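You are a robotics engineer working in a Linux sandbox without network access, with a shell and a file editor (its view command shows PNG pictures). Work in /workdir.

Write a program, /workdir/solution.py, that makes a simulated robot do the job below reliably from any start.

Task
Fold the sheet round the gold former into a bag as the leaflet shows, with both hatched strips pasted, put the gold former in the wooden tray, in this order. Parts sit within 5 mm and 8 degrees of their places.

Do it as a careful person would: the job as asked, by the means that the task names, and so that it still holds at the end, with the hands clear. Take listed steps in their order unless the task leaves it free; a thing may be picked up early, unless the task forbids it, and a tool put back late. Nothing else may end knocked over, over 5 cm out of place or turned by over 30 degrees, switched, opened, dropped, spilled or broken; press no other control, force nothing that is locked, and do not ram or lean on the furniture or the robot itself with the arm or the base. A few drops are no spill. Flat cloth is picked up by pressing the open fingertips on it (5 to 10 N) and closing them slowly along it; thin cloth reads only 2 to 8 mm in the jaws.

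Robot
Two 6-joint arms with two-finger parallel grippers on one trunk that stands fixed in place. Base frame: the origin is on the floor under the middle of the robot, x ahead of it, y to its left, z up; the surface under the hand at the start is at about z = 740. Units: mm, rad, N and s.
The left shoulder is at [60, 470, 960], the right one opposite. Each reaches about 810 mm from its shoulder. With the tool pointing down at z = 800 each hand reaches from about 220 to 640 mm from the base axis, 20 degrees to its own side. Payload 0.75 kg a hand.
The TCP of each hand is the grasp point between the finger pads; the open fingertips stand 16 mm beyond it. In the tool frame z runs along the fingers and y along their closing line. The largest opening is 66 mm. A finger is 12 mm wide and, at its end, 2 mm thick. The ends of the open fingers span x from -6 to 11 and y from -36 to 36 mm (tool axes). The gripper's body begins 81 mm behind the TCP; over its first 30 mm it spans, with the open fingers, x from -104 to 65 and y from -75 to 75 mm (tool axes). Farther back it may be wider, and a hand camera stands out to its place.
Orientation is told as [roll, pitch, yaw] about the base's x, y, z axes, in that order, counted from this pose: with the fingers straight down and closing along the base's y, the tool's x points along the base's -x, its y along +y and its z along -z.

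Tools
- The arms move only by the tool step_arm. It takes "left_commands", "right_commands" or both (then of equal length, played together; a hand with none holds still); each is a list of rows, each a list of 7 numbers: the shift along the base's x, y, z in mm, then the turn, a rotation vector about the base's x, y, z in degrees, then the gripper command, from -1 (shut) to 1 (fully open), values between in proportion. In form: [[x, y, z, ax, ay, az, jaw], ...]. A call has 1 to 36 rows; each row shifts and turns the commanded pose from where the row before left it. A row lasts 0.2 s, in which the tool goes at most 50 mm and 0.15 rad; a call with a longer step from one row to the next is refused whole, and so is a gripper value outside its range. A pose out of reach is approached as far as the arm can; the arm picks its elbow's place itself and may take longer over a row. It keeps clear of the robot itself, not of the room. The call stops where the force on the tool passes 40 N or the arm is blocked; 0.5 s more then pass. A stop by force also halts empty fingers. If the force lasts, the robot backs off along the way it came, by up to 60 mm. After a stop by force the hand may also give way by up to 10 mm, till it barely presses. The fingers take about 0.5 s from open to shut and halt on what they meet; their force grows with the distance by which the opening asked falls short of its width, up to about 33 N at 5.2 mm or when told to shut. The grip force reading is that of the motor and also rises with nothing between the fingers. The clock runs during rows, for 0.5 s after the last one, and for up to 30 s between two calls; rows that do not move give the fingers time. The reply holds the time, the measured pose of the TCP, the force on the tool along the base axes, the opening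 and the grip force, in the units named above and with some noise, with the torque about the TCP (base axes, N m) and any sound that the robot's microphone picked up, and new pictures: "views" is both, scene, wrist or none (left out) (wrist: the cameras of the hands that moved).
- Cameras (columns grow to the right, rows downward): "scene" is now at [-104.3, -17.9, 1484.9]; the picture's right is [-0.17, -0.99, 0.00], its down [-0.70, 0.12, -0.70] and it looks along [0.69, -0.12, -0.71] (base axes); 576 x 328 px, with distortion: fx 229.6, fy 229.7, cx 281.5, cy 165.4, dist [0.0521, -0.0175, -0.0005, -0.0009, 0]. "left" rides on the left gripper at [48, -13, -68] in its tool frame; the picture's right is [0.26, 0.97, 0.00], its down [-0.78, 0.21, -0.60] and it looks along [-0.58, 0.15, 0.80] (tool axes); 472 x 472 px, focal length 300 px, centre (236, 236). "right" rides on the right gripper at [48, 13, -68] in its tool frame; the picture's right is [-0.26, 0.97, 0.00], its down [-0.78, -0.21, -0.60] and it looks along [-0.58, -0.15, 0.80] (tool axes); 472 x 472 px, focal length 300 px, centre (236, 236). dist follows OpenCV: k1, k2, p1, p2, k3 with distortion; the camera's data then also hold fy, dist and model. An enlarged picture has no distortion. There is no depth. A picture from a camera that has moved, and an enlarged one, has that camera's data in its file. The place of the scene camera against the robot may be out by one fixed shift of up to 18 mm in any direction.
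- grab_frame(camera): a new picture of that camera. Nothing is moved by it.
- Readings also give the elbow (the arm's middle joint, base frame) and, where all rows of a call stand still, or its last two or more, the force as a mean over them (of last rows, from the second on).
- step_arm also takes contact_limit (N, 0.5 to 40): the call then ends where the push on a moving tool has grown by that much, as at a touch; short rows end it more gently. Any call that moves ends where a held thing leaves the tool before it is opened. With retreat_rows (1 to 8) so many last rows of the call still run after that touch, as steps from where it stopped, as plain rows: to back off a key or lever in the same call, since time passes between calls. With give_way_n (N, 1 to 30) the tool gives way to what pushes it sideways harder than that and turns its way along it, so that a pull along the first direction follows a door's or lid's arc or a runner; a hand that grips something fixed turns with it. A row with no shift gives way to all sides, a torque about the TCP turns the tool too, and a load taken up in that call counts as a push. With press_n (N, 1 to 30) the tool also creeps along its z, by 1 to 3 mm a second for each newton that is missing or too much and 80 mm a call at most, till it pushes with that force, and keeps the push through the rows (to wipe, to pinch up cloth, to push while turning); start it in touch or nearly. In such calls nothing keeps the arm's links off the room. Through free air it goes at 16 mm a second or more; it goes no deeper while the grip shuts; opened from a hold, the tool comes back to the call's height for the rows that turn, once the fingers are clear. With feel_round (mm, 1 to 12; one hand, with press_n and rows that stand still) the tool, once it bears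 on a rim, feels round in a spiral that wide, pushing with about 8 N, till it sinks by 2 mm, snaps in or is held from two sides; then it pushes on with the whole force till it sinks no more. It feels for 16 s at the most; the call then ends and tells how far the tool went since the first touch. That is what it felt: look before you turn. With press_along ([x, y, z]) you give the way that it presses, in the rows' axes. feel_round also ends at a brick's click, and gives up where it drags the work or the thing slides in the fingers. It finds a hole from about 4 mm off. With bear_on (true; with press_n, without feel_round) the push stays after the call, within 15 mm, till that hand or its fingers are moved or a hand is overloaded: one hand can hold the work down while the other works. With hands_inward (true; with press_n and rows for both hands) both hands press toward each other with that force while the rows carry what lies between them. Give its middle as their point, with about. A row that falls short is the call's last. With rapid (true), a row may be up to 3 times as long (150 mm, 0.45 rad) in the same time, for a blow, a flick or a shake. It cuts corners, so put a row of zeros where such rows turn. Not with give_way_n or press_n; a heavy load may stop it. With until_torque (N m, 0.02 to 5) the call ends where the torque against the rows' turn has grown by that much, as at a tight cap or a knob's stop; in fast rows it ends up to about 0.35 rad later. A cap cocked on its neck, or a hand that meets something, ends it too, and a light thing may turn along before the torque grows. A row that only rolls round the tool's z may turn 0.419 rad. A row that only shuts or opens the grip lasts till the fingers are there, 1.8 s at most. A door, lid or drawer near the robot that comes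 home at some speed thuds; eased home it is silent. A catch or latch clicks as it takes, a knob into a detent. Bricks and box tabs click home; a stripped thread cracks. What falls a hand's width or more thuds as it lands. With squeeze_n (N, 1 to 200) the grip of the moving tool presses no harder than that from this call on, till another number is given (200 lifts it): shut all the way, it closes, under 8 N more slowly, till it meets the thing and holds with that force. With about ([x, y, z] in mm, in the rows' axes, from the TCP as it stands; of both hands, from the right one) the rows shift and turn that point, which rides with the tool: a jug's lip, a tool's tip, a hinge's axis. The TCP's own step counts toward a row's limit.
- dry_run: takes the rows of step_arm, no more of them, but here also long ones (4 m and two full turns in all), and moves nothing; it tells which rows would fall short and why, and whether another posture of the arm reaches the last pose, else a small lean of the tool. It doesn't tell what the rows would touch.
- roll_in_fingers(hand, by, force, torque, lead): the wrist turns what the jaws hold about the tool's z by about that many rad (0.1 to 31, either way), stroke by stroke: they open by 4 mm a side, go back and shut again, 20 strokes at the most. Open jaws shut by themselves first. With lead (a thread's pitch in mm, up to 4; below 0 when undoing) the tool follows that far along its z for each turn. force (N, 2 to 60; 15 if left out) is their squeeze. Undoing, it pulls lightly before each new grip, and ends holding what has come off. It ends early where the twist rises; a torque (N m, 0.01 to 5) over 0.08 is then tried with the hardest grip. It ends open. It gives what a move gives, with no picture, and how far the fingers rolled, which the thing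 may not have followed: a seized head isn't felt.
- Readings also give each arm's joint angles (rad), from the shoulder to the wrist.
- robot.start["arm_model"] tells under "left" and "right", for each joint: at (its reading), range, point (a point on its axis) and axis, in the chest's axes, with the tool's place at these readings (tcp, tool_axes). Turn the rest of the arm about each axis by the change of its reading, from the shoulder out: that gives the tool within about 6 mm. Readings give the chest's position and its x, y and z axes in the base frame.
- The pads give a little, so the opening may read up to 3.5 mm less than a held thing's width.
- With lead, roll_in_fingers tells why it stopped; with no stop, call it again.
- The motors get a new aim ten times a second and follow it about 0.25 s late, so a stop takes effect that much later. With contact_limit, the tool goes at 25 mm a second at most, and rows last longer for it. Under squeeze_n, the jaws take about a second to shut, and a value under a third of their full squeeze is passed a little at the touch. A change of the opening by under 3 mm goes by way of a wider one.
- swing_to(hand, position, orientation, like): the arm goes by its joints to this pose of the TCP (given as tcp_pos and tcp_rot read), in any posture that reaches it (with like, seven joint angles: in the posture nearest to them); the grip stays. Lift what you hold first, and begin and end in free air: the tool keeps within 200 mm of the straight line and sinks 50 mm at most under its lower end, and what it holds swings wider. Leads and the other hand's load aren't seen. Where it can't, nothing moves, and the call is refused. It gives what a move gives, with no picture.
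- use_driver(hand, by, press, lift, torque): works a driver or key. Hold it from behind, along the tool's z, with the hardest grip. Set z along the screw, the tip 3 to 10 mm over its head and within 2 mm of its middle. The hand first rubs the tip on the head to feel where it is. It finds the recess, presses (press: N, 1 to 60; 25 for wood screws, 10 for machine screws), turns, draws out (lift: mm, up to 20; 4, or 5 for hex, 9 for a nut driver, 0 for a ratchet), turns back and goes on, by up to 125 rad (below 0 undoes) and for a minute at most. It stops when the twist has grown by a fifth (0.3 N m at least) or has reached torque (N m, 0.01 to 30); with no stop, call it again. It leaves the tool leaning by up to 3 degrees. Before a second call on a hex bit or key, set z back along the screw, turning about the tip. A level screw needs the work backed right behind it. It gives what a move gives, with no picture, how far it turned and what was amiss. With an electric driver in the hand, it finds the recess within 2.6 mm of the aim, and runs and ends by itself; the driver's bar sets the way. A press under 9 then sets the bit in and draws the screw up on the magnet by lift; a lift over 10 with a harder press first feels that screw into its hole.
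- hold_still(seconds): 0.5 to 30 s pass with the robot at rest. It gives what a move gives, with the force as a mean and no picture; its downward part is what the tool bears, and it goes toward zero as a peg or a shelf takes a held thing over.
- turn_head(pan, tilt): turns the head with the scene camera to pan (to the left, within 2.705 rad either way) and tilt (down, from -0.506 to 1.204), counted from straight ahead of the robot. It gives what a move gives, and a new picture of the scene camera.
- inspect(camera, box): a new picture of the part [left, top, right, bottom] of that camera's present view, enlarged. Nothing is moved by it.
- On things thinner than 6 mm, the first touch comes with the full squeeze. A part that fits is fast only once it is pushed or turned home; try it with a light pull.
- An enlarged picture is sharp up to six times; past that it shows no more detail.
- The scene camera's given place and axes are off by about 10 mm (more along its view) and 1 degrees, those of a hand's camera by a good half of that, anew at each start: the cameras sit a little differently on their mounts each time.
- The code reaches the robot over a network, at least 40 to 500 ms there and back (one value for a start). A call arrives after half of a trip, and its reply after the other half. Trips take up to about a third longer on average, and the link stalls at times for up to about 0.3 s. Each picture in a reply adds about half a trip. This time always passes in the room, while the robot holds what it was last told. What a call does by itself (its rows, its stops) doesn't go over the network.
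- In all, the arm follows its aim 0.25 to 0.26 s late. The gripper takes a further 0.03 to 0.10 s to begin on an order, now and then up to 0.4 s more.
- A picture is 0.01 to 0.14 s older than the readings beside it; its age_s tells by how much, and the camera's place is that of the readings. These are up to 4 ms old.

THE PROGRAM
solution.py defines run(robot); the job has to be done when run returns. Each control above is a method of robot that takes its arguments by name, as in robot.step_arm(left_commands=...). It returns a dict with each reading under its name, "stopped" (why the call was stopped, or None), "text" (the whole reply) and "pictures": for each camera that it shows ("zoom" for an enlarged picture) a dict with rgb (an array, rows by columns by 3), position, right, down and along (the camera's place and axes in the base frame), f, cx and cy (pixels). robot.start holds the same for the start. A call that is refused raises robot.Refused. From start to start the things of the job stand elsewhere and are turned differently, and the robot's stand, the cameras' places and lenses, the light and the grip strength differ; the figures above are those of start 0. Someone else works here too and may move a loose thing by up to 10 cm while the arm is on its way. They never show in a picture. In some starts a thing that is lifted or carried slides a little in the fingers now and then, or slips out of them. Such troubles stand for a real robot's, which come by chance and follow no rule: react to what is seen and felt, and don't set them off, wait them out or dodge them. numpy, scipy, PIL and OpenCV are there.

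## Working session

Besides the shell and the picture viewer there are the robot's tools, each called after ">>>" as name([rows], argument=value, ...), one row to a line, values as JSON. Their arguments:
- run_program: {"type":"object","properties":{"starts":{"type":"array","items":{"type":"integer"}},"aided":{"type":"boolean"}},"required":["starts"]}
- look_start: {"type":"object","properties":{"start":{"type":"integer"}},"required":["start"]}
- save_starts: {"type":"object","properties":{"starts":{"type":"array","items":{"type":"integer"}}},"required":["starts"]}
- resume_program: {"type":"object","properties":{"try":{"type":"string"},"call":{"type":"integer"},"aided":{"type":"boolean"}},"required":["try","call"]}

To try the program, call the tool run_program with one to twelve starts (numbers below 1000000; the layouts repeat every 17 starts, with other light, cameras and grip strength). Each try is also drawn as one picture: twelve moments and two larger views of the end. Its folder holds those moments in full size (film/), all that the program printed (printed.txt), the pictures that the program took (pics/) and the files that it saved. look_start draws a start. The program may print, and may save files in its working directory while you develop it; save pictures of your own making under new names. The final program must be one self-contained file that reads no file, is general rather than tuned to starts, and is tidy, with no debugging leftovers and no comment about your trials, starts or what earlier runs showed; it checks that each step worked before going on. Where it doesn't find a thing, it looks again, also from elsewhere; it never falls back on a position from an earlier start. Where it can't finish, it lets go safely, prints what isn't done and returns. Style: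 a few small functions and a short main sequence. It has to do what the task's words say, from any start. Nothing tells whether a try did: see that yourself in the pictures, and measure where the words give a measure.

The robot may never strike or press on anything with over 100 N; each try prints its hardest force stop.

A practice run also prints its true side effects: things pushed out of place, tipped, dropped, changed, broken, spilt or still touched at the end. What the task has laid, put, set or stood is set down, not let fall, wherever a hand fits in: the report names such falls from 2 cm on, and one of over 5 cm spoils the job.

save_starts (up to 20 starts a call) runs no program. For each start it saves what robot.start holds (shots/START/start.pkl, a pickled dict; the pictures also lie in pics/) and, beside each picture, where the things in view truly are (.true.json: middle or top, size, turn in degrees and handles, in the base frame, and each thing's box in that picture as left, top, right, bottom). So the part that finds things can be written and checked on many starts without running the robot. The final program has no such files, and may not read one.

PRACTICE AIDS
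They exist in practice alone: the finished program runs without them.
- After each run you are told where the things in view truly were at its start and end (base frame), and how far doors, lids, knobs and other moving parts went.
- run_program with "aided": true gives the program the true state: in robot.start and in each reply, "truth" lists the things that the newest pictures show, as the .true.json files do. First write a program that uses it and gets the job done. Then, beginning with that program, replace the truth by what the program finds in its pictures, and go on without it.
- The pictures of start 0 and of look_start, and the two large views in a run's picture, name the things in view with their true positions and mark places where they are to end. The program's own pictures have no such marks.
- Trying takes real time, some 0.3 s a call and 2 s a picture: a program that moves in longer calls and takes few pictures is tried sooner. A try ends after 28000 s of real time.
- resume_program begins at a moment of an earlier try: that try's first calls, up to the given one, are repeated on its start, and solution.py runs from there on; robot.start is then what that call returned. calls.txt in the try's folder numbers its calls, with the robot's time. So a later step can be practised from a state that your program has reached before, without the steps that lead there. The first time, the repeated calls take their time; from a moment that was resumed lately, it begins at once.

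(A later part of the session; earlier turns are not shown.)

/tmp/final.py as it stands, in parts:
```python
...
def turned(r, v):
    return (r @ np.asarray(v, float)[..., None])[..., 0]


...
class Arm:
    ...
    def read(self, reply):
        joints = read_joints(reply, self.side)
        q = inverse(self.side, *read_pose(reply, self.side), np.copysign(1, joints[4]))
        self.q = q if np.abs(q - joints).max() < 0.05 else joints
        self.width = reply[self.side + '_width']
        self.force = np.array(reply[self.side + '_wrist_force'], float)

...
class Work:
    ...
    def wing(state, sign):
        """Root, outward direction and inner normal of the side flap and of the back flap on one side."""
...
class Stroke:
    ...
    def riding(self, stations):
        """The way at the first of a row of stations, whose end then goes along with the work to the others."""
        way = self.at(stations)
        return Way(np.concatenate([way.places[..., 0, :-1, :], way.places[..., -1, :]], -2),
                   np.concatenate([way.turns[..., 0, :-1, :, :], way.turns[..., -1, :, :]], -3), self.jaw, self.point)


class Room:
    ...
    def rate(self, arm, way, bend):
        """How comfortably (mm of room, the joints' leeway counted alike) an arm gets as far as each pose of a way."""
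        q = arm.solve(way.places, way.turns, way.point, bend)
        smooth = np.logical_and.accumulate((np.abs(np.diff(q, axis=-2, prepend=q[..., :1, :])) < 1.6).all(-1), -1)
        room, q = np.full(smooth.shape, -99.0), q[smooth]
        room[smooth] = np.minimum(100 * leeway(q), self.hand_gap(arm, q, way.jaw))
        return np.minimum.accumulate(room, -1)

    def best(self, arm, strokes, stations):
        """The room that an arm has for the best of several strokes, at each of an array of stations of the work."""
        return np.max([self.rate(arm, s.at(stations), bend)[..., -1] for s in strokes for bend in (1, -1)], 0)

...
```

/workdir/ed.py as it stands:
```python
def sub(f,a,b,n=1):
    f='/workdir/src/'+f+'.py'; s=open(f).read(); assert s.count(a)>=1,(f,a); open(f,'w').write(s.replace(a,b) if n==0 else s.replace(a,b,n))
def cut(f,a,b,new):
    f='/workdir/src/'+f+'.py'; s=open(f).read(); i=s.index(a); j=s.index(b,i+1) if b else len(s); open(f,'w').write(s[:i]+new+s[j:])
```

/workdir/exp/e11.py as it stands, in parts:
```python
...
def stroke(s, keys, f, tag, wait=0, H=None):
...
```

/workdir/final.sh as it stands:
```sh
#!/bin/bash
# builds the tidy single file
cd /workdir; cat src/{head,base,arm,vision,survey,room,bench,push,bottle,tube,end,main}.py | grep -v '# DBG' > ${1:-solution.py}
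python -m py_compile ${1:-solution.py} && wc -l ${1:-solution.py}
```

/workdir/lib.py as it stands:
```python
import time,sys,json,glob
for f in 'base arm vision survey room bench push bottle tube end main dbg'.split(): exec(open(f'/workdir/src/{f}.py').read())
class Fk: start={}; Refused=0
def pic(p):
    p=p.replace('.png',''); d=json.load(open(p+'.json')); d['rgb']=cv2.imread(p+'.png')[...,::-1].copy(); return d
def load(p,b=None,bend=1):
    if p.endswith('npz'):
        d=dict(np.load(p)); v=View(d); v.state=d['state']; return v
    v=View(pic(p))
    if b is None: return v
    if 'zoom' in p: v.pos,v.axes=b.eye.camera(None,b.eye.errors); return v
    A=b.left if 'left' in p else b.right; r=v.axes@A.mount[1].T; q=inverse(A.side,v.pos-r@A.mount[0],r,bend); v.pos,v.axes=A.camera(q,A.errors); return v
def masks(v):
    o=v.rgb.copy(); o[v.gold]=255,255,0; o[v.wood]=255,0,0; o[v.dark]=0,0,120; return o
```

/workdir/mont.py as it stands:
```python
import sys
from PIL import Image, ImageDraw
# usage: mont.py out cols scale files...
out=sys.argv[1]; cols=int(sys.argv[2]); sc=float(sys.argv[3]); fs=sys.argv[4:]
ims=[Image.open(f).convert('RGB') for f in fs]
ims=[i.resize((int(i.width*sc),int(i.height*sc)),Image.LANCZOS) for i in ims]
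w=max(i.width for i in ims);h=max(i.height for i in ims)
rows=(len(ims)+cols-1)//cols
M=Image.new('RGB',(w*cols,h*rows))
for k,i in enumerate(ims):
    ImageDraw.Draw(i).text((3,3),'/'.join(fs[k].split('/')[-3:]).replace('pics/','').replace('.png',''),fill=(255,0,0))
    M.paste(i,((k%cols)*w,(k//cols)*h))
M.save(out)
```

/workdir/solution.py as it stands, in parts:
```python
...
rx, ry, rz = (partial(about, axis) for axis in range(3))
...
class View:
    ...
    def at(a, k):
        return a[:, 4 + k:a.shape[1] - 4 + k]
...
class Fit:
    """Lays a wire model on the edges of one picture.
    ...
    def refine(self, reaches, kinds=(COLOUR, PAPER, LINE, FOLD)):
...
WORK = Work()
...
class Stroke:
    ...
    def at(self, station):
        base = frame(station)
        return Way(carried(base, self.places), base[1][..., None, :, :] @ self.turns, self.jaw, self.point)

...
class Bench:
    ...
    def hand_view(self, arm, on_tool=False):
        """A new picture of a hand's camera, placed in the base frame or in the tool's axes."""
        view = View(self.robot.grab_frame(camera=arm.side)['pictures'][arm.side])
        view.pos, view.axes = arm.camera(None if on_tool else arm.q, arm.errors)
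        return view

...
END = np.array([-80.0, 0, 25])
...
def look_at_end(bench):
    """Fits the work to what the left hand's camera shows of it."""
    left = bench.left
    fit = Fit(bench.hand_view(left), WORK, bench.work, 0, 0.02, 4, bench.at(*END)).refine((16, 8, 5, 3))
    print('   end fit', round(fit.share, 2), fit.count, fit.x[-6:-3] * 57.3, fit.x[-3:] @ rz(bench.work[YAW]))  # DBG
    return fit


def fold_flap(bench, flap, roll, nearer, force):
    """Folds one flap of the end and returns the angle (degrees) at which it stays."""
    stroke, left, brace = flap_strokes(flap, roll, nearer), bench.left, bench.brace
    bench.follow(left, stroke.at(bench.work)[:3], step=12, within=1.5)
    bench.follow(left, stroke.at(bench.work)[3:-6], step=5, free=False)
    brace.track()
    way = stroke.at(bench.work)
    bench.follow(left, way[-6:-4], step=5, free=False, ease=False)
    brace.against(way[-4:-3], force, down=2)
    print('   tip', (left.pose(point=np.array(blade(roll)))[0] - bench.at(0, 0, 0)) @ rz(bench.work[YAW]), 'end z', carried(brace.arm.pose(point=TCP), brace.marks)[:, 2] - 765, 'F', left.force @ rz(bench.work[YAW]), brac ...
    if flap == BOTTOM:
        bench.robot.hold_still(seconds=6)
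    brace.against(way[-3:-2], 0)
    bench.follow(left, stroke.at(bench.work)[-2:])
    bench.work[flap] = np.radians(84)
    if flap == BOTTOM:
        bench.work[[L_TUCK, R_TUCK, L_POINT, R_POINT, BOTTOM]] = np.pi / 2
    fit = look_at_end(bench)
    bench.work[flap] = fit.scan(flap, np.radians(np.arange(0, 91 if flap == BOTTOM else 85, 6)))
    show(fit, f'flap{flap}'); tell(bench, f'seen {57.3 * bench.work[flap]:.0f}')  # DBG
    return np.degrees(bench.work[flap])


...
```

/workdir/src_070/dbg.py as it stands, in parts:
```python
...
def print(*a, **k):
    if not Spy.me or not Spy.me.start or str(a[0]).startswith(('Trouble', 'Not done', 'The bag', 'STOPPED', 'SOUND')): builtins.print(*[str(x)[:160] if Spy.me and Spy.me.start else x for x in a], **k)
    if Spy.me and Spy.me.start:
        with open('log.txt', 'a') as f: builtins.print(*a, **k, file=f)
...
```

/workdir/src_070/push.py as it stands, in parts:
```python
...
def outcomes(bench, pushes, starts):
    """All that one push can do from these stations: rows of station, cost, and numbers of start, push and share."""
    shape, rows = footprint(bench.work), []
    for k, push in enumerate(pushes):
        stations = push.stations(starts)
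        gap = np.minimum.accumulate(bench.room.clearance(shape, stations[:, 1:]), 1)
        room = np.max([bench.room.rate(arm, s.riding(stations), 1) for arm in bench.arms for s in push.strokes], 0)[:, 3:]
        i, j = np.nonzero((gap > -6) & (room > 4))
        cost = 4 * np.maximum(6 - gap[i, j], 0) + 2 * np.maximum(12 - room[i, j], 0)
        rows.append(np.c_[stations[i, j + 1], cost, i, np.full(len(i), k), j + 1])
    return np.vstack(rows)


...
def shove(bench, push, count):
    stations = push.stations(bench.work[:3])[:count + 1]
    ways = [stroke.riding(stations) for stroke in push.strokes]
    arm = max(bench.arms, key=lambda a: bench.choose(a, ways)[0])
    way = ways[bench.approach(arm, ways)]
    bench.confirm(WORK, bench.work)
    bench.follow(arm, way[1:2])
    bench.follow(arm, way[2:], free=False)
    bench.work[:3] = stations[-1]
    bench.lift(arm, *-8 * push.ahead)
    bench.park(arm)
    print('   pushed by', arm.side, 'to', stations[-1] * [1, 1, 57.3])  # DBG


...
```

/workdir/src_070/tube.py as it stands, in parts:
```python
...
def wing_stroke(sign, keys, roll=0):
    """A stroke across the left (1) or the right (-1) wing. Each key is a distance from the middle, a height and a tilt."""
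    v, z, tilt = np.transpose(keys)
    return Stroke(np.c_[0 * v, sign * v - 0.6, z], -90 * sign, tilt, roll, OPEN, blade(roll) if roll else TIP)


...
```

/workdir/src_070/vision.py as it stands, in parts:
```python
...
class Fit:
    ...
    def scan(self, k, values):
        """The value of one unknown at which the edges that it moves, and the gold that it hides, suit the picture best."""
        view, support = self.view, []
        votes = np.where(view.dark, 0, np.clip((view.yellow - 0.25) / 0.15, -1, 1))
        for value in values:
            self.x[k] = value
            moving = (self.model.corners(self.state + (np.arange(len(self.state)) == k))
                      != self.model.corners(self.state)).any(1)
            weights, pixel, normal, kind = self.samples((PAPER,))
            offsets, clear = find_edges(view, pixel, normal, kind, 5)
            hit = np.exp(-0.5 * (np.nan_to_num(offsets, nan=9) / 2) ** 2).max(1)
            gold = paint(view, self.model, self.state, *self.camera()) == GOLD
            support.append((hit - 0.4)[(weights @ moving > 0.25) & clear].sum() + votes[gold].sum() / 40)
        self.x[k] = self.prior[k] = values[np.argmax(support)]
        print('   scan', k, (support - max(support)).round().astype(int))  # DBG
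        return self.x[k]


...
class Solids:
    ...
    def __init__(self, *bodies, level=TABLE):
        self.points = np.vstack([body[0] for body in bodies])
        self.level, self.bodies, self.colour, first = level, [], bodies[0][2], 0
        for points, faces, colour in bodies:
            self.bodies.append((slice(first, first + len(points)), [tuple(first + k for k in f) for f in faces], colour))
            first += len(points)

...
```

```bash
cd /workdir && cat > unused.py <<'E'
import ast,sys,re,collections
src=open(sys.argv[1]).read(); t=ast.parse(src)
loads=collections.Counter(n.id for n in ast.walk(t) if isinstance(n,ast.Name) and isinstance(n.ctx,ast.Load))
attrs=collections.Counter(n.attr for n in ast.walk(t) if isinstance(n,ast.Attribute) and isinstance(n.ctx,ast.Load))
for n in ast.walk(t):
    if isinstance(n,(ast.FunctionDef,ast.ClassDef)) and not loads[n.name] and not attrs[n.name] and not n.name.startswith('__'): print('def',n.name,n.lineno)
    if isinstance(n,ast.Attribute) and isinstance(n.ctx,ast.Store) and not attrs[n.attr]: print('attr',n.attr,n.lineno)
    if isinstance(n,ast.Name) and isinstance(n.ctx,ast.Store) and not loads[n.id] and not attrs[n.id] and n.id!='_': print('name',n.id,n.lineno)
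    if isinstance(n,(ast.Import,ast.ImportFrom)):
        for a in n.names:
            if not loads[a.asname or a.name]: print('import',a.name)
    if isinstance(n,ast.FunctionDef):
        l={m.id for m in ast.walk(n) if isinstance(m,ast.Name) and isinstance(m.ctx,ast.Load)}
        s={m.id for m in ast.walk(n) if isinstance(m,ast.Name) and isinstance(m.ctx,ast.Store)}|{a.arg for a in n.args.args}
        for x in s-l-{'_','self'}: print('local',n.name,x,n.lineno)
import builtins
defined={n.id for n in ast.walk(t) if isinstance(n,ast.Name) and isinstance(n.ctx,ast.Store)}|{n.name for n in ast.walk(t) if isinstance(n,(ast.FunctionDef,ast.ClassDef))}|{n.arg for n in ast.walk(t) if isinstance(n,ast.arg)}|{(a.asname or a.name) for n in ast.walk(t) if isinstance(n,(ast.Import,ast.ImportFrom)) for a in n.names}|{n.name for n in ast.walk(t) if isinstance(n,ast.ExceptHandler)}
print('undefined',[x for x in loads if x not in defined and not hasattr(builtins,x)])
E
python unused.py /tmp/final.py
```

```text
def turned 49
def run 1826
attr force 164
undefined []
```

```bash
cd /workdir && ls; ls *.png 2>/dev/null | head -50; grep -n 'turned(' src/*.py sim.py lib.py; grep -n '\.force' src/*.py | cut -c1-120
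```

```text
br.sh
cal1.py
cal2.py
cal3.py
calfit.pkl
dev.sh
e.py
ed.py
exp
final.sh
fl.sh
fr.py
geo.py
geo2.py
lay.py
lib.py
m.png
mk.sh
mont.py
off.py
p1.txt
p2.txt
p3.txt
pics
plan0.py
plan1.py
runs
shots
show.py
sim.py
solution.py
src
src_057
src_061
src_062
src_070
src_old
start0
t.py
unused.py
m.png
src/base.py:44:def turned(r, v):
src/arm.py:43:        self.force = np.array(reply[self.side + '_wrist_force'], float)
src/dbg.py:80:          '' if point is None else f'tip {(job.left.pose(point=np.array(point))[0] - o) @ F}', '' if point
src/end.py:112:    print('   tip', (left.pose(point=np.array(blade(roll)))[0] - bench.at(0, 0, 0)) @ rz(bench.work[YAW])
src/end.py:164:            F = rz(bench.work[YAW]); print('   ', round(aim), (left.pose(point=way.point)[0] - bench.at(0
```

```bash
cd /workdir && cp -r src src_076 && cat > t.py <<'E'
from ed import *
sub('base','''def turned(r, v):
    return (r @ np.asarray(v, float)[..., None])[..., 0]


''','')
sub('arm',"'_wrist_force'], float)\n","'_wrist_force'], float)  # DBG\n")
sub('vision','"""The value of one unknown at which the edges that it moves, and the gold that it hides, suit the picture best."""','"""The value of one unknown at which the edges that it moves and the gold that it hides fit best."""')
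sub('vision','''            self.bodies.append((slice(first, first + len(points)), [tuple(first + k for k in f) for f in faces], colour))
''','''            faces = [tuple(first + k for k in face) for face in faces]
            self.bodies.append((slice(first, first + len(points)), faces, colour))
''')
sub('push','''        room = np.max([bench.room.rate(arm, s.riding(stations), 1) for arm in bench.arms for s in push.strokes], 0)[:, 3:]
''','''        ways = [stroke.riding(stations) for stroke in push.strokes]
        room = np.max([bench.room.rate(arm, way, 1) for arm in bench.arms for way in ways], 0)[:, 3:]
''')
sub('tube','"""A stroke across the left (1) or the right (-1) wing. Each key is a distance from the middle, a height and a tilt."""','"""A stroke across the left (1) or right (-1) wing. A key is a distance from the middle, a height and a tilt."""')
E
python t.py; sed -n 92,102p src/end.py; ls runs | head -20; ls runs/00*/ | head -60
```

```text
            partial(room.best, bench.left, [*map(blade_reach, BLADE_ROLLS)]), partial(paste_room, bench, 'bottom')]


def look_at_end(bench):
    """Fits the work to what the left hand's camera shows of it."""
    left = bench.left
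    fit = Fit(bench.hand_view(left), WORK, bench.work, 0, 0.02, 4, bench.at(*END)).refine((16, 8, 5, 3))
    print('   end fit', round(fit.share, 2), fit.count, fit.x[-6:-3] * 57.3, fit.x[-3:] @ rz(bench.work[YAW]))  # DBG
    return fit


002_start0
003_start0
004_start4
005_start4
006_start4
007_start4
008_start4
009_start4
010_start5
010_start8
010_start9
011_start5
012_start8
013_start0
014_start0
015_start0
016_start0
017_start0
018_start0
019_start0
runs/002_start0/:
calls.txt
film
film.png
pics
printed.txt
solution.py

runs/003_start0/:
calls.txt
film
film.png
pics
printed.txt
solution.py

runs/004_start4/:
calls.txt
film
film.png
pics
printed.txt
solution.py

runs/005_start4/:
calls.txt
film
film.png
pics
printed.txt
solution.py

runs/006_start4/:
calls.txt
film
film.png
pics
printed.txt
solution.py

runs/007_start4/:
calls.txt
film
film.png
pics
printed.txt
solution.py

runs/008_start4/:
calls.txt
film
film.png
fr.pkl
pics
printed.txt
solution.py

runs/009_start4/:
calls.txt
film
```

```bash
cd /workdir && cat > t.py <<'E'
from ed import *
sub('end','''def look_at_end(bench):
    """Fits the work to what the left hand's camera shows of it."""
    left = bench.left
    fit = Fit(bench.hand_view(left), WORK, bench.work, 0, 0.02, 4, bench.at(*END)).refine((16, 8, 5, 3))
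    print('   end fit', round(fit.share, 2), fit.count, fit.x[-6:-3] * 57.3, fit.x[-3:] @ rz(bench.work[YAW]))  # DBG
    return fit


''','')
sub('end',"    fit = look_at_end(bench)\n","    fit = Fit(bench.hand_view(left), WORK, bench.work, 0, 0.02, 4, bench.at(*END)).refine((16, 8, 5, 3))\n")
E
python t.py; ./final.sh; python unused.py solution.py; awk 'length>120{print FNR": "length}' solution.py; ls runs/002_start0/pics runs/003_start0/pics pics | head -60
```

```text
1823 solution.py
def run 1816
undefined []
pics:
m1.png

runs/002_start0/pics:
000_left.json
000_left.png
000_right.json
000_right.png
000_scene.json
000_scene.png
001_zoom.json
001_zoom.png
002_zoom.json
002_zoom.png
003_zoom.json
003_zoom.png

runs/003_start0/pics:
000_left.json
000_left.png
000_right.json
000_right.png
000_scene.json
000_scene.png
002_zoom.json
002_zoom.png
003_zoom.json
003_zoom.png
004_zoom.json
004_zoom.png
005_zoom.json
005_zoom.png
006_zoom.json
006_zoom.png
007_zoom.json
007_zoom.png
008_left.json
008_left.png
008_scene.json
008_scene.png
009_zoom.json
009_zoom.png
010_zoom.json
010_zoom.png
011_zoom.json
011_zoom.png
012_zoom.json
012_zoom.png
```

```bash
cd /workdir && python mont.py m.png 2 1.0 runs/002_start0/pics/00[123]_zoom.png runs/003_start0/pics/00[234]_zoom.png
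```

```text
(no output)
```

View /workdir/m.png

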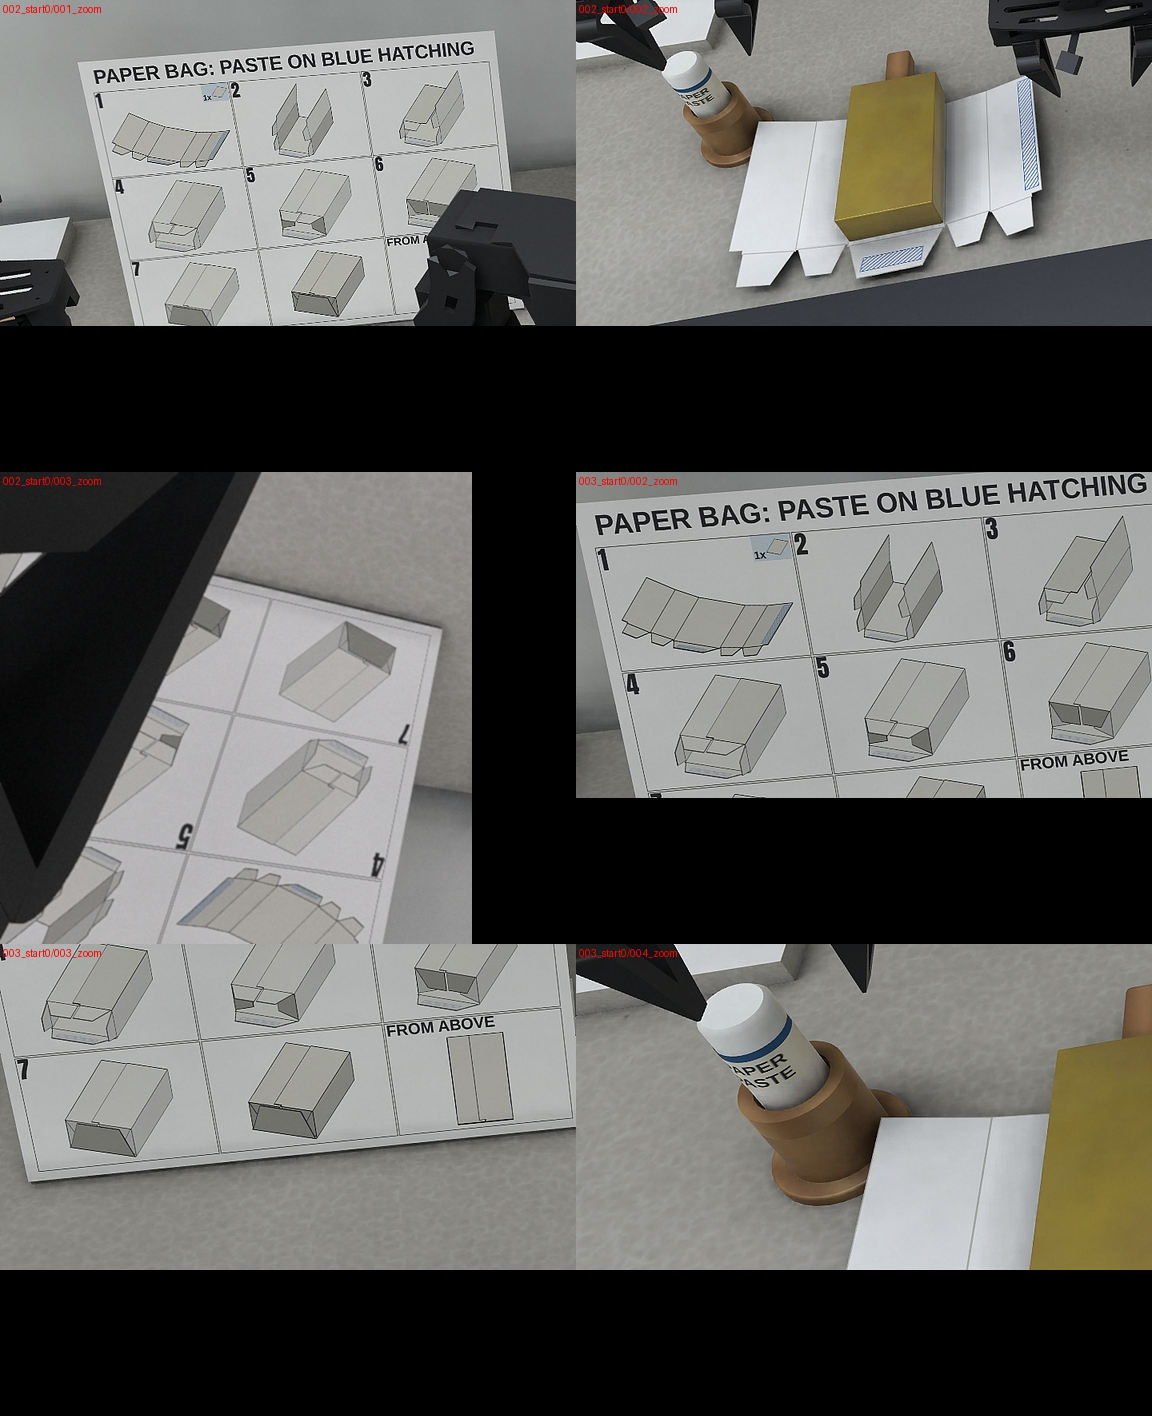

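>>> run_program(starts=[204,205,206,207,208,209])

```text
start 204: the program ran to its end; ended at 748 s after 312 calls; force stops 0; side effects: none; picture: runs/077_start204/film.png
truly, at the start (base frame, mm): white scored sheet middle [352.0, 237.0, 740.0], turned -88.0 degrees; gold former middle [386.0, 238.0, 765.0], turned -88.0 degrees; tray top [466.0, -188.0, 745.0], turned -100.0 degrees; paste bottle middle [430.0, 430.0, 821.0], turned -90.0 degrees; white scored sheet right point flap middle [262.0, 105.0, 759.0], turned to -0.0 degrees (shut 90.0, open 0.0); white scored sheet right back flap middle [358.0, 107.0, 760.0], turned to 6.4 degrees (shut 90.0, open 0.0); white scored sheet left back flap middle [348.0, 365.0, 760.0], turned to 6.4 degrees (shut 90.0, open 0.0); white scored sheet right tuck flap middle [263.0, 158.0, 746.0], turned to -0.0 degrees (shut 90.0, open 0.0); white scored sheet left side flap middle [351.0, 311.0, 745.0], turned to 11.4 degrees (shut 90.0, open 0.0); white scored sheet right side flap middle [357.0, 162.0, 746.0], turned to 11.4 degrees (shut 90.0, open 0.0); white scored sheet left point flap middle [252.0, 359.0, 759.0], turned to -0.0 degrees (shut 90.0, open 0.0); white scored sheet left tuck flap middle [257.0, 307.0, 745.0], turned to -0.0 degrees (shut 90.0, open 0.0); white scored sheet bottom flap middle [250.0, 233.0, 748.0], turned to 19.9 degrees (shut 90.0, open 0.0); wooden tray middle [466.0, -188.0, 750.0], turned -100.0 degrees; leaflet middle [763.0, 178.0, 873.0], turned -92.0 degrees
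truly, at the end (base frame, mm): white scored sheet middle [329.0, 291.0, 740.0], turned -159.0 degrees; gold former middle [471.0, -192.0, 769.0], turned 79.0 degrees; tray top [466.0, -188.0, 745.0], turned -100.0 degrees; paste bottle middle [428.0, 431.0, 821.0], turned -89.0 degrees; white scored sheet left point flap middle [320.0, 373.0, 774.0], turned to 90.0 degrees (shut 90.0, open 0.0); white scored sheet left tuck flap middle [334.0, 378.0, 765.0], turned to 89.2 degrees (shut 90.0, open 0.0); white scored sheet left back flap middle [346.0, 297.0, 790.0], turned to 89.5 degrees (shut 90.0, open 0.0); white scored sheet right point flap middle [280.0, 358.0, 776.0], turned to 90.0 degrees (shut 90.0, open 0.0); white scored sheet bottom flap middle [300.0, 367.0, 763.0], turned to 90.5 degrees (shut 90.0, open 0.0); white scored sheet right back flap middle [311.0, 283.0, 791.0], turned to 90.5 degrees (shut 90.0, open 0.0); white scored sheet right tuck flap middle [267.0, 352.0, 766.0], turned to 89.2 degrees (shut 90.0, open 0.0); white scored sheet right side flap middle [283.0, 272.0, 766.0], turned to 90.4 degrees (shut 90.0, open 0.0)
truly, parts that move: white scored sheet right point flap turns from 90 (shut) to 0 (open) degrees: -0 at the start, -0 to 90.6 on the way, 90 at the end; white scored sheet right back flap turns from 90 (shut) to 0 (open) degrees: 6.4 at the start, 5.2 to 90.5 on the way, 90.5 at the end; white scored sheet left back flap turns from 90 (shut) to 0 (open) degrees: 6.4 at the start, 6.4 to 89.6 on the way, 89.5 at the end; white scored sheet right tuck flap turns from 90 (shut) to 0 (open) degrees: -0 at the start, -0 to 89.8 on the way, 89.2 at the end; white scored sheet left side flap turns from 90 (shut) to 0 (open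) degrees: 11.4 at the start, 11.4 to 91.3 on the way, 91.2 at the end; white scored sheet right side flap turns from 90 (shut) to 0 (open) degrees: 11.4 at the start, 9.3 to 90.5 on the way, 90.4 at the end; white scored sheet left point flap turns from 90 (shut) to 0 (open) degrees: -0 at the start, -0 to 90.6 on the way, 90 at the end; white scored sheet left tuck flap turns from 90 (shut) to 0 (open) degrees: -0 at the start, -0 to 89.9 on the way, 89.2 at the end
The bag is folded and pasted, and the former lies in the tray.

start 205: the program ran to its end; ended at 880 s after 349 calls; force stops 0; side effects: none; picture: runs/077_start205/film.png
truly, at the start (base frame, mm): white scored sheet middle [397.0, 165.0, 740.0], turned -63.0 degrees; gold former middle [427.0, 180.0, 765.0], turned -63.0 degrees; tray top [438.0, -116.0, 745.0], turned -68.0 degrees; paste bottle middle [430.0, 430.0, 821.0], turned -90.0 degrees; white scored sheet left back flap middle [340.0, 279.0, 760.0], turned to 6.4 degrees (shut 90.0, open 0.0); white scored sheet left side flap middle [364.0, 232.0, 745.0], turned to 11.4 degrees (shut 90.0, open 0.0); white scored sheet left point flap middle [254.0, 234.0, 759.0], turned to -0.0 degrees (shut 90.0, open 0.0); white scored sheet left tuck flap middle [281.0, 190.0, 745.0], turned to -0.0 degrees (shut 90.0, open 0.0); white scored sheet right point flap middle [369.0, 8.0, 759.0], turned to -0.0 degrees (shut 90.0, open 0.0); white scored sheet bottom flap middle [305.0, 118.0, 748.0], turned to 19.9 degrees (shut 90.0, open 0.0); white scored sheet right side flap middle [432.0, 98.0, 746.0], turned to 11.4 degrees (shut 90.0, open 0.0); white scored sheet right tuck flap middle [349.0, 56.0, 746.0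], turned to -0.0 degrees (shut 90.0, open 0.0); wooden tray middle [438.0, -116.0, 750.0], turned -68.0 degrees; white scored sheet right back flap middle [456.0, 50.0, 760.0], turned to 6.4 degrees (shut 90.0, open 0.0); leaflet middle [738.0, 136.0, 873.0], turned -89.0 degrees
truly, at the end (base frame, mm): white scored sheet middle [342.0, 281.0, 740.0], turned -176.0 degrees; gold former middle [355.0, 66.0, 764.0], turned -175.0 degrees; tray top [438.0, -116.0, 745.0], turned -68.0 degrees; paste bottle middle [429.0, 431.0, 821.0], turned -90.0 degrees; white scored sheet left point flap middle [357.0, 362.0, 774.0], turned to 90.0 degrees (shut 90.0, open 0.0); white scored sheet right point flap middle [315.0, 359.0, 776.0], turned to 90.0 degrees (shut 90.0, open 0.0); white scored sheet left tuck flap middle [372.0, 362.0, 765.0], turned to 89.2 degrees (shut 90.0, open 0.0); white scored sheet bottom flap middle [336.0, 362.0, 763.0], turned to 90.5 degrees (shut 90.0, open 0.0); white scored sheet right tuck flap middle [300.0, 357.0, 766.0], turned to 89.2 degrees (shut 90.0, open 0.0); white scored sheet left back flap middle [360.0, 281.0, 790.0], turned to 89.3 degrees (shut 90.0, open 0.0); white scored sheet right back flap middle [322.0, 278.0, 792.0], turned to 89.9 degrees (shut 90.0, open 0.0); white scored sheet left side flap middle [391.0, 282.0, 766.0], turned to 91.4 degrees (shut 90.0, open 0.0); white scored sheet right side flap middle [292.0, 276.0, 766.0], turned to 90.2 degrees (shut 90.0, open 0.0)
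truly, parts that move: white scored sheet left back flap turns from 90 (shut) to 0 (open) degrees: 6.4 at the start, 6.4 to 89.3 on the way, 89.3 at the end; white scored sheet left side flap turns from 90 (shut) to 0 (open) degrees: 11.4 at the start, 11.4 to 91.7 on the way, 91.4 at the end; white scored sheet left point flap turns from 90 (shut) to 0 (open) degrees: -0 at the start, -0 to 90.6 on the way, 90 at the end; white scored sheet left tuck flap turns from 90 (shut) to 0 (open) degrees: -0 at the start, -0 to 89.9 on the way, 89.2 at the end; white scored sheet right point flap turns from 90 (shut) to 0 (open) degrees: -0 at the start, -0 to 90.6 on the way, 90 at the end; white scored sheet bottom flap turns from 90 (shut) to 0 (open) degrees: 19.9 at the start, 16.4 to 90.5 on the way, 90.5 at the end; white scored sheet right side flap turns from 90 (shut) to 0 (open) degrees: 11.4 at the start, 10 to 90.2 on the way, 90.2 at the end; white scored sheet right tuck flap turns from 90 (shut) to 0 (open) degrees: -0 at the start, -0 to 89.9 on the way, 89.2 at the end
Trouble while putting the former in the tray: the former has slid in the fingers
Trouble while putting the former in the tray: the former has slid in the fingers
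Trouble while putting the former in the tray: the former has slid in the fingers
Trouble while putting the former in the tray: the former has slid in the fingers
Not done: putting the former in the tray

start 206: the program ran to its end; ended at 1144 s after 448 calls; force stops 0; side effects: none; picture: runs/077_start206/film.png
truly, at the start (base frame, mm): white scored sheet middle [441.0, 115.0, 740.0], turned 129.0 degrees; gold former middle [415.0, 93.0, 765.0], turned 129.0 degrees; tray top [557.0, -287.0, 745.0], turned -103.0 degrees; paste bottle middle [480.0, 330.0, 821.0], turned -90.0 degrees; white scored sheet right back flap middle [358.0, 214.0, 760.0], turned to 6.4 degrees (shut 90.0, open 0.0); white scored sheet right side flap middle [392.0, 172.0, 746.0], turned to 11.4 degrees (shut 90.0, open 0.0); white scored sheet right point flap middle [434.0, 274.0, 759.0], turned to -0.0 degrees (shut 90.0, open 0.0); white scored sheet right tuck flap middle [464.0, 231.0, 746.0], turned to -0.0 degrees (shut 90.0, open 0.0); white scored sheet bottom flap middle [520.0, 180.0, 748.0], turned to 19.9 degrees (shut 90.0, open 0.0); wooden tray middle [557.0, -287.0, 750.0], turned -103.0 degrees; white scored sheet left back flap middle [521.0, 15.0, 760.0], turned to 6.4 degrees (shut 90.0, open 0.0); white scored sheet left side flap middle [487.0, 56.0, 745.0], turned to 11.4 degrees (shut 90.0, open 0.0); white scored sheet left tuck flap middle [559.0, 115.0, 745.0], turned to -0.0 degrees (shut 90.0, open 0.0); white scored sheet left point flap middle [595.0, 78.0, 759.0], turned to -0.0 degrees (shut 90.0, open 0.0)
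truly, at the end (base frame, mm): white scored sheet middle [391.0, 158.0, 740.0], turned -175.0 degrees; gold former middle [558.0, -288.0, 769.0], turned 77.0 degrees; tray top [557.0, -287.0, 745.0], turned -103.0 degrees; paste bottle middle [480.0, 323.0, 831.0], turned -78.0 degrees; white scored sheet left point flap middle [405.0, 239.0, 774.0], turned to 90.7 degrees (shut 90.0, open 0.0); white scored sheet right point flap middle [363.0, 236.0, 776.0], turned to 90.6 degrees (shut 90.0, open 0.0); white scored sheet left tuck flap middle [420.0, 239.0, 765.0], turned to 90.0 degrees (shut 90.0, open 0.0); white scored sheet bottom flap middle [384.0, 239.0, 763.0], turned to 90.5 degrees (shut 90.0, open 0.0); white scored sheet right tuck flap middle [348.0, 233.0, 766.0], turned to 89.9 degrees (shut 90.0, open 0.0); wooden tray middle [557.0, -287.0, 750.0], turned -103.0 degrees; white scored sheet left back flap middle [410.0, 158.0, 790.0], turned to 89.3 degrees (shut 90.0, open 0.0); white scored sheet right back flap middle [372.0, 155.0, 791.0], turned to 90.7 degrees (shut 90.0, open 0.0)
truly, parts that move: white scored sheet right back flap turns from 90 (shut) to 0 (open) degrees: 6.4 at the start, 5.9 to 90.9 on the way, 90.7 at the end; white scored sheet right side flap turns from 90 (shut) to 0 (open) degrees: 11.4 at the start, 10.5 to 90.2 on the way, 90.2 at the end; white scored sheet right point flap turns from 90 (shut) to 0 (open) degrees: -0 at the start, -0 to 90.6 on the way, 90.6 at the end; white scored sheet right tuck flap turns from 90 (shut) to 0 (open) degrees: -0 at the start, -0 to 89.9 on the way, 89.9 at the end; white scored sheet bottom flap turns from 90 (shut) to 0 (open) degrees: 19.9 at the start, 16.4 to 90.5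 on the way, 90.5 at the end; white scored sheet left back flap turns from 90 (shut) to 0 (open) degrees: 6.4 at the start, 6.4 to 89.3 on the way, 89.3 at the end; white scored sheet left side flap turns from 90 (shut) to 0 (open) degrees: 11.4 at the start, 11.4 to 91.7 on the way, 91.4 at the end; white scored sheet left tuck flap turns from 90 (shut) to 0 (open) degrees: -0 at the start, -0 to 90 on the way, 90 at the end
Trouble while folding and pasting the bottom: the paste bottle has slid in the fingers
The bag is folded and pasted, and the former lies in the tray.

start 207: the program ran to its end; ended at 779 s after 312 calls; force stops 0; side effects: none; picture: runs/077_start207/film.png
truly, at the start (base frame, mm): white scored sheet middle [461.0, 129.0, 740.0], turned 142.0 degrees; gold former middle [440.0, 102.0, 765.0], turned 142.0 degrees; tray top [426.0, -216.0, 745.0], turned -87.0 degrees; paste bottle middle [480.0, 330.0, 821.0], turned -90.0 degrees; white scored sheet right back flap middle [358.0, 207.0, 760.0], turned to 6.4 degrees (shut 90.0, open 0.0); white scored sheet right point flap middle [419.0, 282.0, 759.0], turned to -0.0 degrees (shut 90.0, open 0.0); white scored sheet right side flap middle [401.0, 174.0, 746.0], turned to 11.4 degrees (shut 90.0, open 0.0); white scored sheet right tuck flap middle [458.0, 247.0, 746.0], turned to -0.0 degrees (shut 90.0, open 0.0); white scored sheet bottom flap middle [524.0, 209.0, 748.0], turned to 19.9 degrees (shut 90.0, open 0.0); wooden tray middle [426.0, -216.0, 750.0], turned -87.0 degrees; white scored sheet left side flap middle [519.0, 82.0, 745.0], turned to 11.4 degrees (shut 90.0, open 0.0); white scored sheet left tuck flap middle [576.0, 155.0, 745.0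], turned to -0.0 degrees (shut 90.0, open 0.0); white scored sheet left back flap middle [561.0, 49.0, 760.0], turned to 6.4 degrees (shut 90.0, open 0.0); white scored sheet left point flap middle [619.0, 127.0, 759.0], turned to -0.0 degrees (shut 90.0, open 0.0)
truly, at the end (base frame, mm): white scored sheet middle [379.0, 217.0, 740.0], turned -170.0 degrees; gold former middle [427.0, -216.0, 769.0], turned 93.0 degrees; paste bottle middle [481.0, 331.0, 821.0], turned -90.0 degrees; white scored sheet left point flap middle [386.0, 300.0, 774.0], turned to 89.5 degrees (shut 90.0, open 0.0); white scored sheet right point flap middle [345.0, 292.0, 776.0], turned to 90.0 degrees (shut 90.0, open 0.0); white scored sheet left tuck flap middle [401.0, 301.0, 765.0], turned to 89.0 degrees (shut 90.0, open 0.0); white scored sheet bottom flap middle [365.0, 297.0, 763.0], turned to 90.5 degrees (shut 90.0, open 0.0); white scored sheet right tuck flap middle [330.0, 288.0, 766.0], turned to 89.2 degrees (shut 90.0, open 0.0); white scored sheet left back flap middle [399.0, 219.0, 790.0], turned to 90.4 degrees (shut 90.0, open 0.0); white scored sheet right back flap middle [361.0, 213.0, 791.0], turned to 89.6 degrees (shut 90.0, open 0.0); white scored sheet left side flap middle [429.0, 224.0, 766.0], turned to 90.4 degrees (shut 90.0, open 0.0); white scored sheet right side flap middle [331.0, 207.0, 766.0], turned to 91.2 degrees (shut 90.0, open 0.0); wooden tray middle [426.0, -216.0, 750.0], turned -87.0 degrees
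truly, parts that move: white scored sheet right back flap turns from 90 (shut) to 0 (open) degrees: 6.4 at the start, 5.3 to 89.8 on the way, 89.6 at the end; white scored sheet right point flap turns from 90 (shut) to 0 (open) degrees: -0 at the start, -0 to 90.6 on the way, 90 at the end; white scored sheet right side flap turns from 90 (shut) to 0 (open) degrees: 11.4 at the start, 10 to 91.4 on the way, 91.2 at the end; white scored sheet right tuck flap turns from 90 (shut) to 0 (open) degrees: -0 at the start, -0 to 89.8 on the way, 89.2 at the end; white scored sheet bottom flap turns from 90 (shut) to 0 (open) degrees: 19.9 at the start, 16.4 to 90.5 on the way, 90.5 at the end; white scored sheet left side flap turns from 90 (shut) to 0 (open) degrees: 11.4 at the start, 11.4 to 90.6 on the way, 90.4 at the end; white scored sheet left tuck flap turns from 90 (shut) to 0 (open) degrees: -0 at the start, -0 to 89.8 on the way, 89 at the end; white scored sheet left back flap turns from 90 (shut) to 0 (open) degrees: 6.4 at the start, 6.4 to 90.4 on the way, 90.4 at the end
The bag is folded and pasted, and the former lies in the tray.

start 208: the program ran to its end; ended at 1054 s after 452 calls; force stops 0; side effects: none; picture: runs/077_start208/film.png
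truly, at the start (base frame, mm): white scored sheet middle [348.0, 166.0, 740.0], turned -94.0 degrees; gold former middle [381.0, 163.0, 765.0], turned -94.0 degrees; tray top [399.0, -83.0, 745.0], turned -95.0 degrees; white scored sheet left back flap middle [357.0, 293.0, 760.0], turned to 6.4 degrees (shut 90.0, open 0.0); white scored sheet left side flap middle [354.0, 240.0, 745.0], turned to 11.4 degrees (shut 90.0, open 0.0); white scored sheet left point flap middle [261.0, 298.0, 759.0], turned to -0.0 degrees (shut 90.0, open 0.0); white scored sheet left tuck flap middle [261.0, 246.0, 745.0], turned to -0.0 degrees (shut 90.0, open 0.0); white scored sheet bottom flap middle [245.0, 173.0, 748.0], turned to 19.9 degrees (shut 90.0, open 0.0); white scored sheet right back flap middle [340.0, 36.0, 760.0], turned to 6.4 degrees (shut 90.0, open 0.0); paste bottle middle [430.0, 430.0, 821.0], turned -90.0 degrees; white scored sheet right side flap middle [344.0, 90.0, 746.0], turned to 11.4 degrees (shut 90.0, open 0.0); wooden tray middle [399.0, -83.0, 750.0], turned -95.0 degrees; white scored sheet right point flap middle [243.0, 45.0, 759.0], turned to -0.0 degrees (shut 90.0, open 0.0); white scored sheet right tuck flap middle [251.0, 97.0, 746.0], turned to -0.0 degrees (shut 90.0, open 0.0); leaflet middle [764.0, 250.0, 873.0], turned -101.0 degrees
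truly, at the end (base frame, mm): white scored sheet middle [381.0, 122.0, 740.0], turned -157.0 degrees; gold former middle [394.0, 91.0, 765.0], turned -157.0 degrees; tray top [395.0, -91.0, 745.0], turned -95.0 degrees; paste bottle middle [429.0, 431.0, 821.0], turned -117.0 degrees; white scored sheet left point flap middle [368.0, 206.0, 775.0], turned to 78.3 degrees (shut 90.0, open 0.0); white scored sheet left tuck flap middle [383.0, 209.0, 765.0], turned to 83.9 degrees (shut 90.0, open 0.0); white scored sheet right point flap middle [329.0, 191.0, 776.0], turned to 75.8 degrees (shut 90.0, open 0.0); white scored sheet bottom flap middle [341.0, 217.0, 745.0], turned to 11.7 degrees (shut 90.0, open 0.0); white scored sheet right tuck flap middle [317.0, 182.0, 766.0], turned to 83.0 degrees (shut 90.0, open 0.0)
truly, parts that move: white scored sheet left back flap turns from 90 (shut) to 0 (open) degrees: 6.4 at the start, 6.4 to 89.6 on the way, 89.6 at the end; white scored sheet left side flap turns from 90 (shut) to 0 (open) degrees: 11.4 at the start, 11.4 to 91.8 on the way, 91.2 at the end; white scored sheet left point flap turns from 90 (shut) to 0 (open) degrees: -0 at the start, -0 to 90.6 on the way, 78.3 at the end; white scored sheet left tuck flap turns from 90 (shut) to 0 (open) degrees: -0 at the start, -0 to 89.9 on the way, 83.9 at the end; white scored sheet bottom flap turns from 90 (shut) to 0 (open) degrees: 19.9 at the start, 11.3 to 19.9 on the way, 11.7 at the end; white scored sheet right back flap turns from 90 (shut) to 0 (open) degrees: 6.4 at the start, 6 to 91 on the way, 90.5 at the end; white scored sheet right side flap turns from 90 (shut) to 0 (open) degrees: 11.4 at the start, 10.5 to 90.4 on the way, 90.4 at the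 end; white scored sheet right point flap turns from 90 (shut) to 0 (open) degrees: -0 at the start, -0 to 90.6 on the way, 75.8 at the end
Trouble while folding and pasting the bottom: the paste bottle is not in the hand
Trouble while folding and pasting the bottom: a flap springs back
Trouble while folding and pasting the bottom: a flap springs back
Trouble while folding and pasting the bottom: a flap springs back
Not done: folding and pasting the bottom, taking the bag off the former, putting the former in the tray

start 209: the program ran to its end; ended at 380 s after 194 calls; force stops 0; side effects: none; picture: runs/077_start209/film.png
truly, at the start (base frame, mm): white scored sheet middle [410.0, 79.0, 740.0], turned -20.0 degrees; gold former middle [422.0, 111.0, 765.0], turned -20.0 degrees; tray top [384.0, -198.0, 745.0], turned -72.0 degrees; wooden tray middle [384.0, -198.0, 750.0], turned -72.0 degrees; white scored sheet right point flap middle [497.0, -55.0, 759.0], turned to -0.0 degrees (shut 90.0, open 0.0); white scored sheet bottom flap middle [375.0, -17.0, 748.0], turned to 19.9 degrees (shut 90.0, open 0.0); white scored sheet right tuck flap middle [449.0, -33.0, 746.0], turned to -0.0 degrees (shut 90.0, open 0.0); white scored sheet left back flap middle [290.0, 124.0, 760.0], turned to 6.4 degrees (shut 90.0, open 0.0); white scored sheet left side flap middle [341.0, 106.0, 745.0], turned to 11.4 degrees (shut 90.0, open 0.0); white scored sheet left tuck flap middle [309.0, 18.0, 745.0], turned to -0.0 degrees (shut 90.0, open 0.0); paste bottle middle [380.0, 430.0, 821.0], turned -90.0 degrees; white scored sheet left point flap middle [259.0, 32.0, 759.0], turned to -0.0 degrees (shut 90.0, open 0.0); white scored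 sheet right back flap middle [532.0, 36.0, 760.0], turned to 6.4 degrees (shut 90.0, open 0.0); white scored sheet right side flap middle [481.0, 55.0, 746.0], turned to 11.4 degrees (shut 90.0, open 0.0); leaflet middle [733.0, 130.0, 873.0], turned -88.0 degrees; finished printed bag middle [760.0, -180.0, 820.0], turned -98.0 degrees
truly, at the end (base frame, mm): white scored sheet middle [387.0, 84.0, 740.0], turned -69.0 degrees; gold former middle [418.0, 97.0, 765.0], turned -69.0 degrees; tray top [384.0, -198.0, 745.0], turned -72.0 degrees; paste bottle middle [381.0, 431.0, 821.0], turned -87.0 degrees; white scored sheet left back flap middle [342.0, 204.0, 760.0], turned to 6.4 degrees (shut 90.0, open 0.0)
truly, parts that move: white scored sheet right point flap turns from 90 (shut) to 0 (open) degrees: -0 at the start, -0 to -0 on the way, -0 at the end; white scored sheet bottom flap turns from 90 (shut) to 0 (open) degrees: 19.9 at the start, 19.9 to 19.9 on the way, 19.9 at the end; white scored sheet right tuck flap turns from 90 (shut) to 0 (open) degrees: -0 at the start, -0 to -0 on the way, -0 at the end; white scored sheet left back flap turns from 90 (shut) to 0 (open) degrees: 6.4 at the start, 6.4 to 6.4 on the way, 6.4 at the end; white scored sheet left side flap turns from 90 (shut) to 0 (open) degrees: 11.4 at the start, 11.4 to 11.8 on the way, 11.8 at the end; white scored sheet left tuck flap turns from 90 (shut) to 0 (open) degrees: -0 at the start, -0 to -0 on the way, -0 at the end; white scored sheet left point flap turns from 90 (shut) to 0 (open) degrees: -0 at the start, -0 to -0 on the way, -0 at the end; white scored sheet right back flap turns from 90 (shut) to 0 (open) degrees: 6.4 at the start, 6.4 to 6.4 on the way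, 6.4 at the end
Trouble while pasting the side strip: the left arm does not reach [516. -28. 835.]
Trouble while pasting the side strip: the left arm does not reach [516. -28. 835.]
Trouble while pasting the side strip: the left arm does not reach [516. -28. 835.]
Trouble while pasting the side strip: the left arm does not reach [516. -28. 835.]
Not done: pasting the side strip, raising the sides, closing the back seam, folding and pasting the bottom, taking the bag off the former, putting the former in the tray
```

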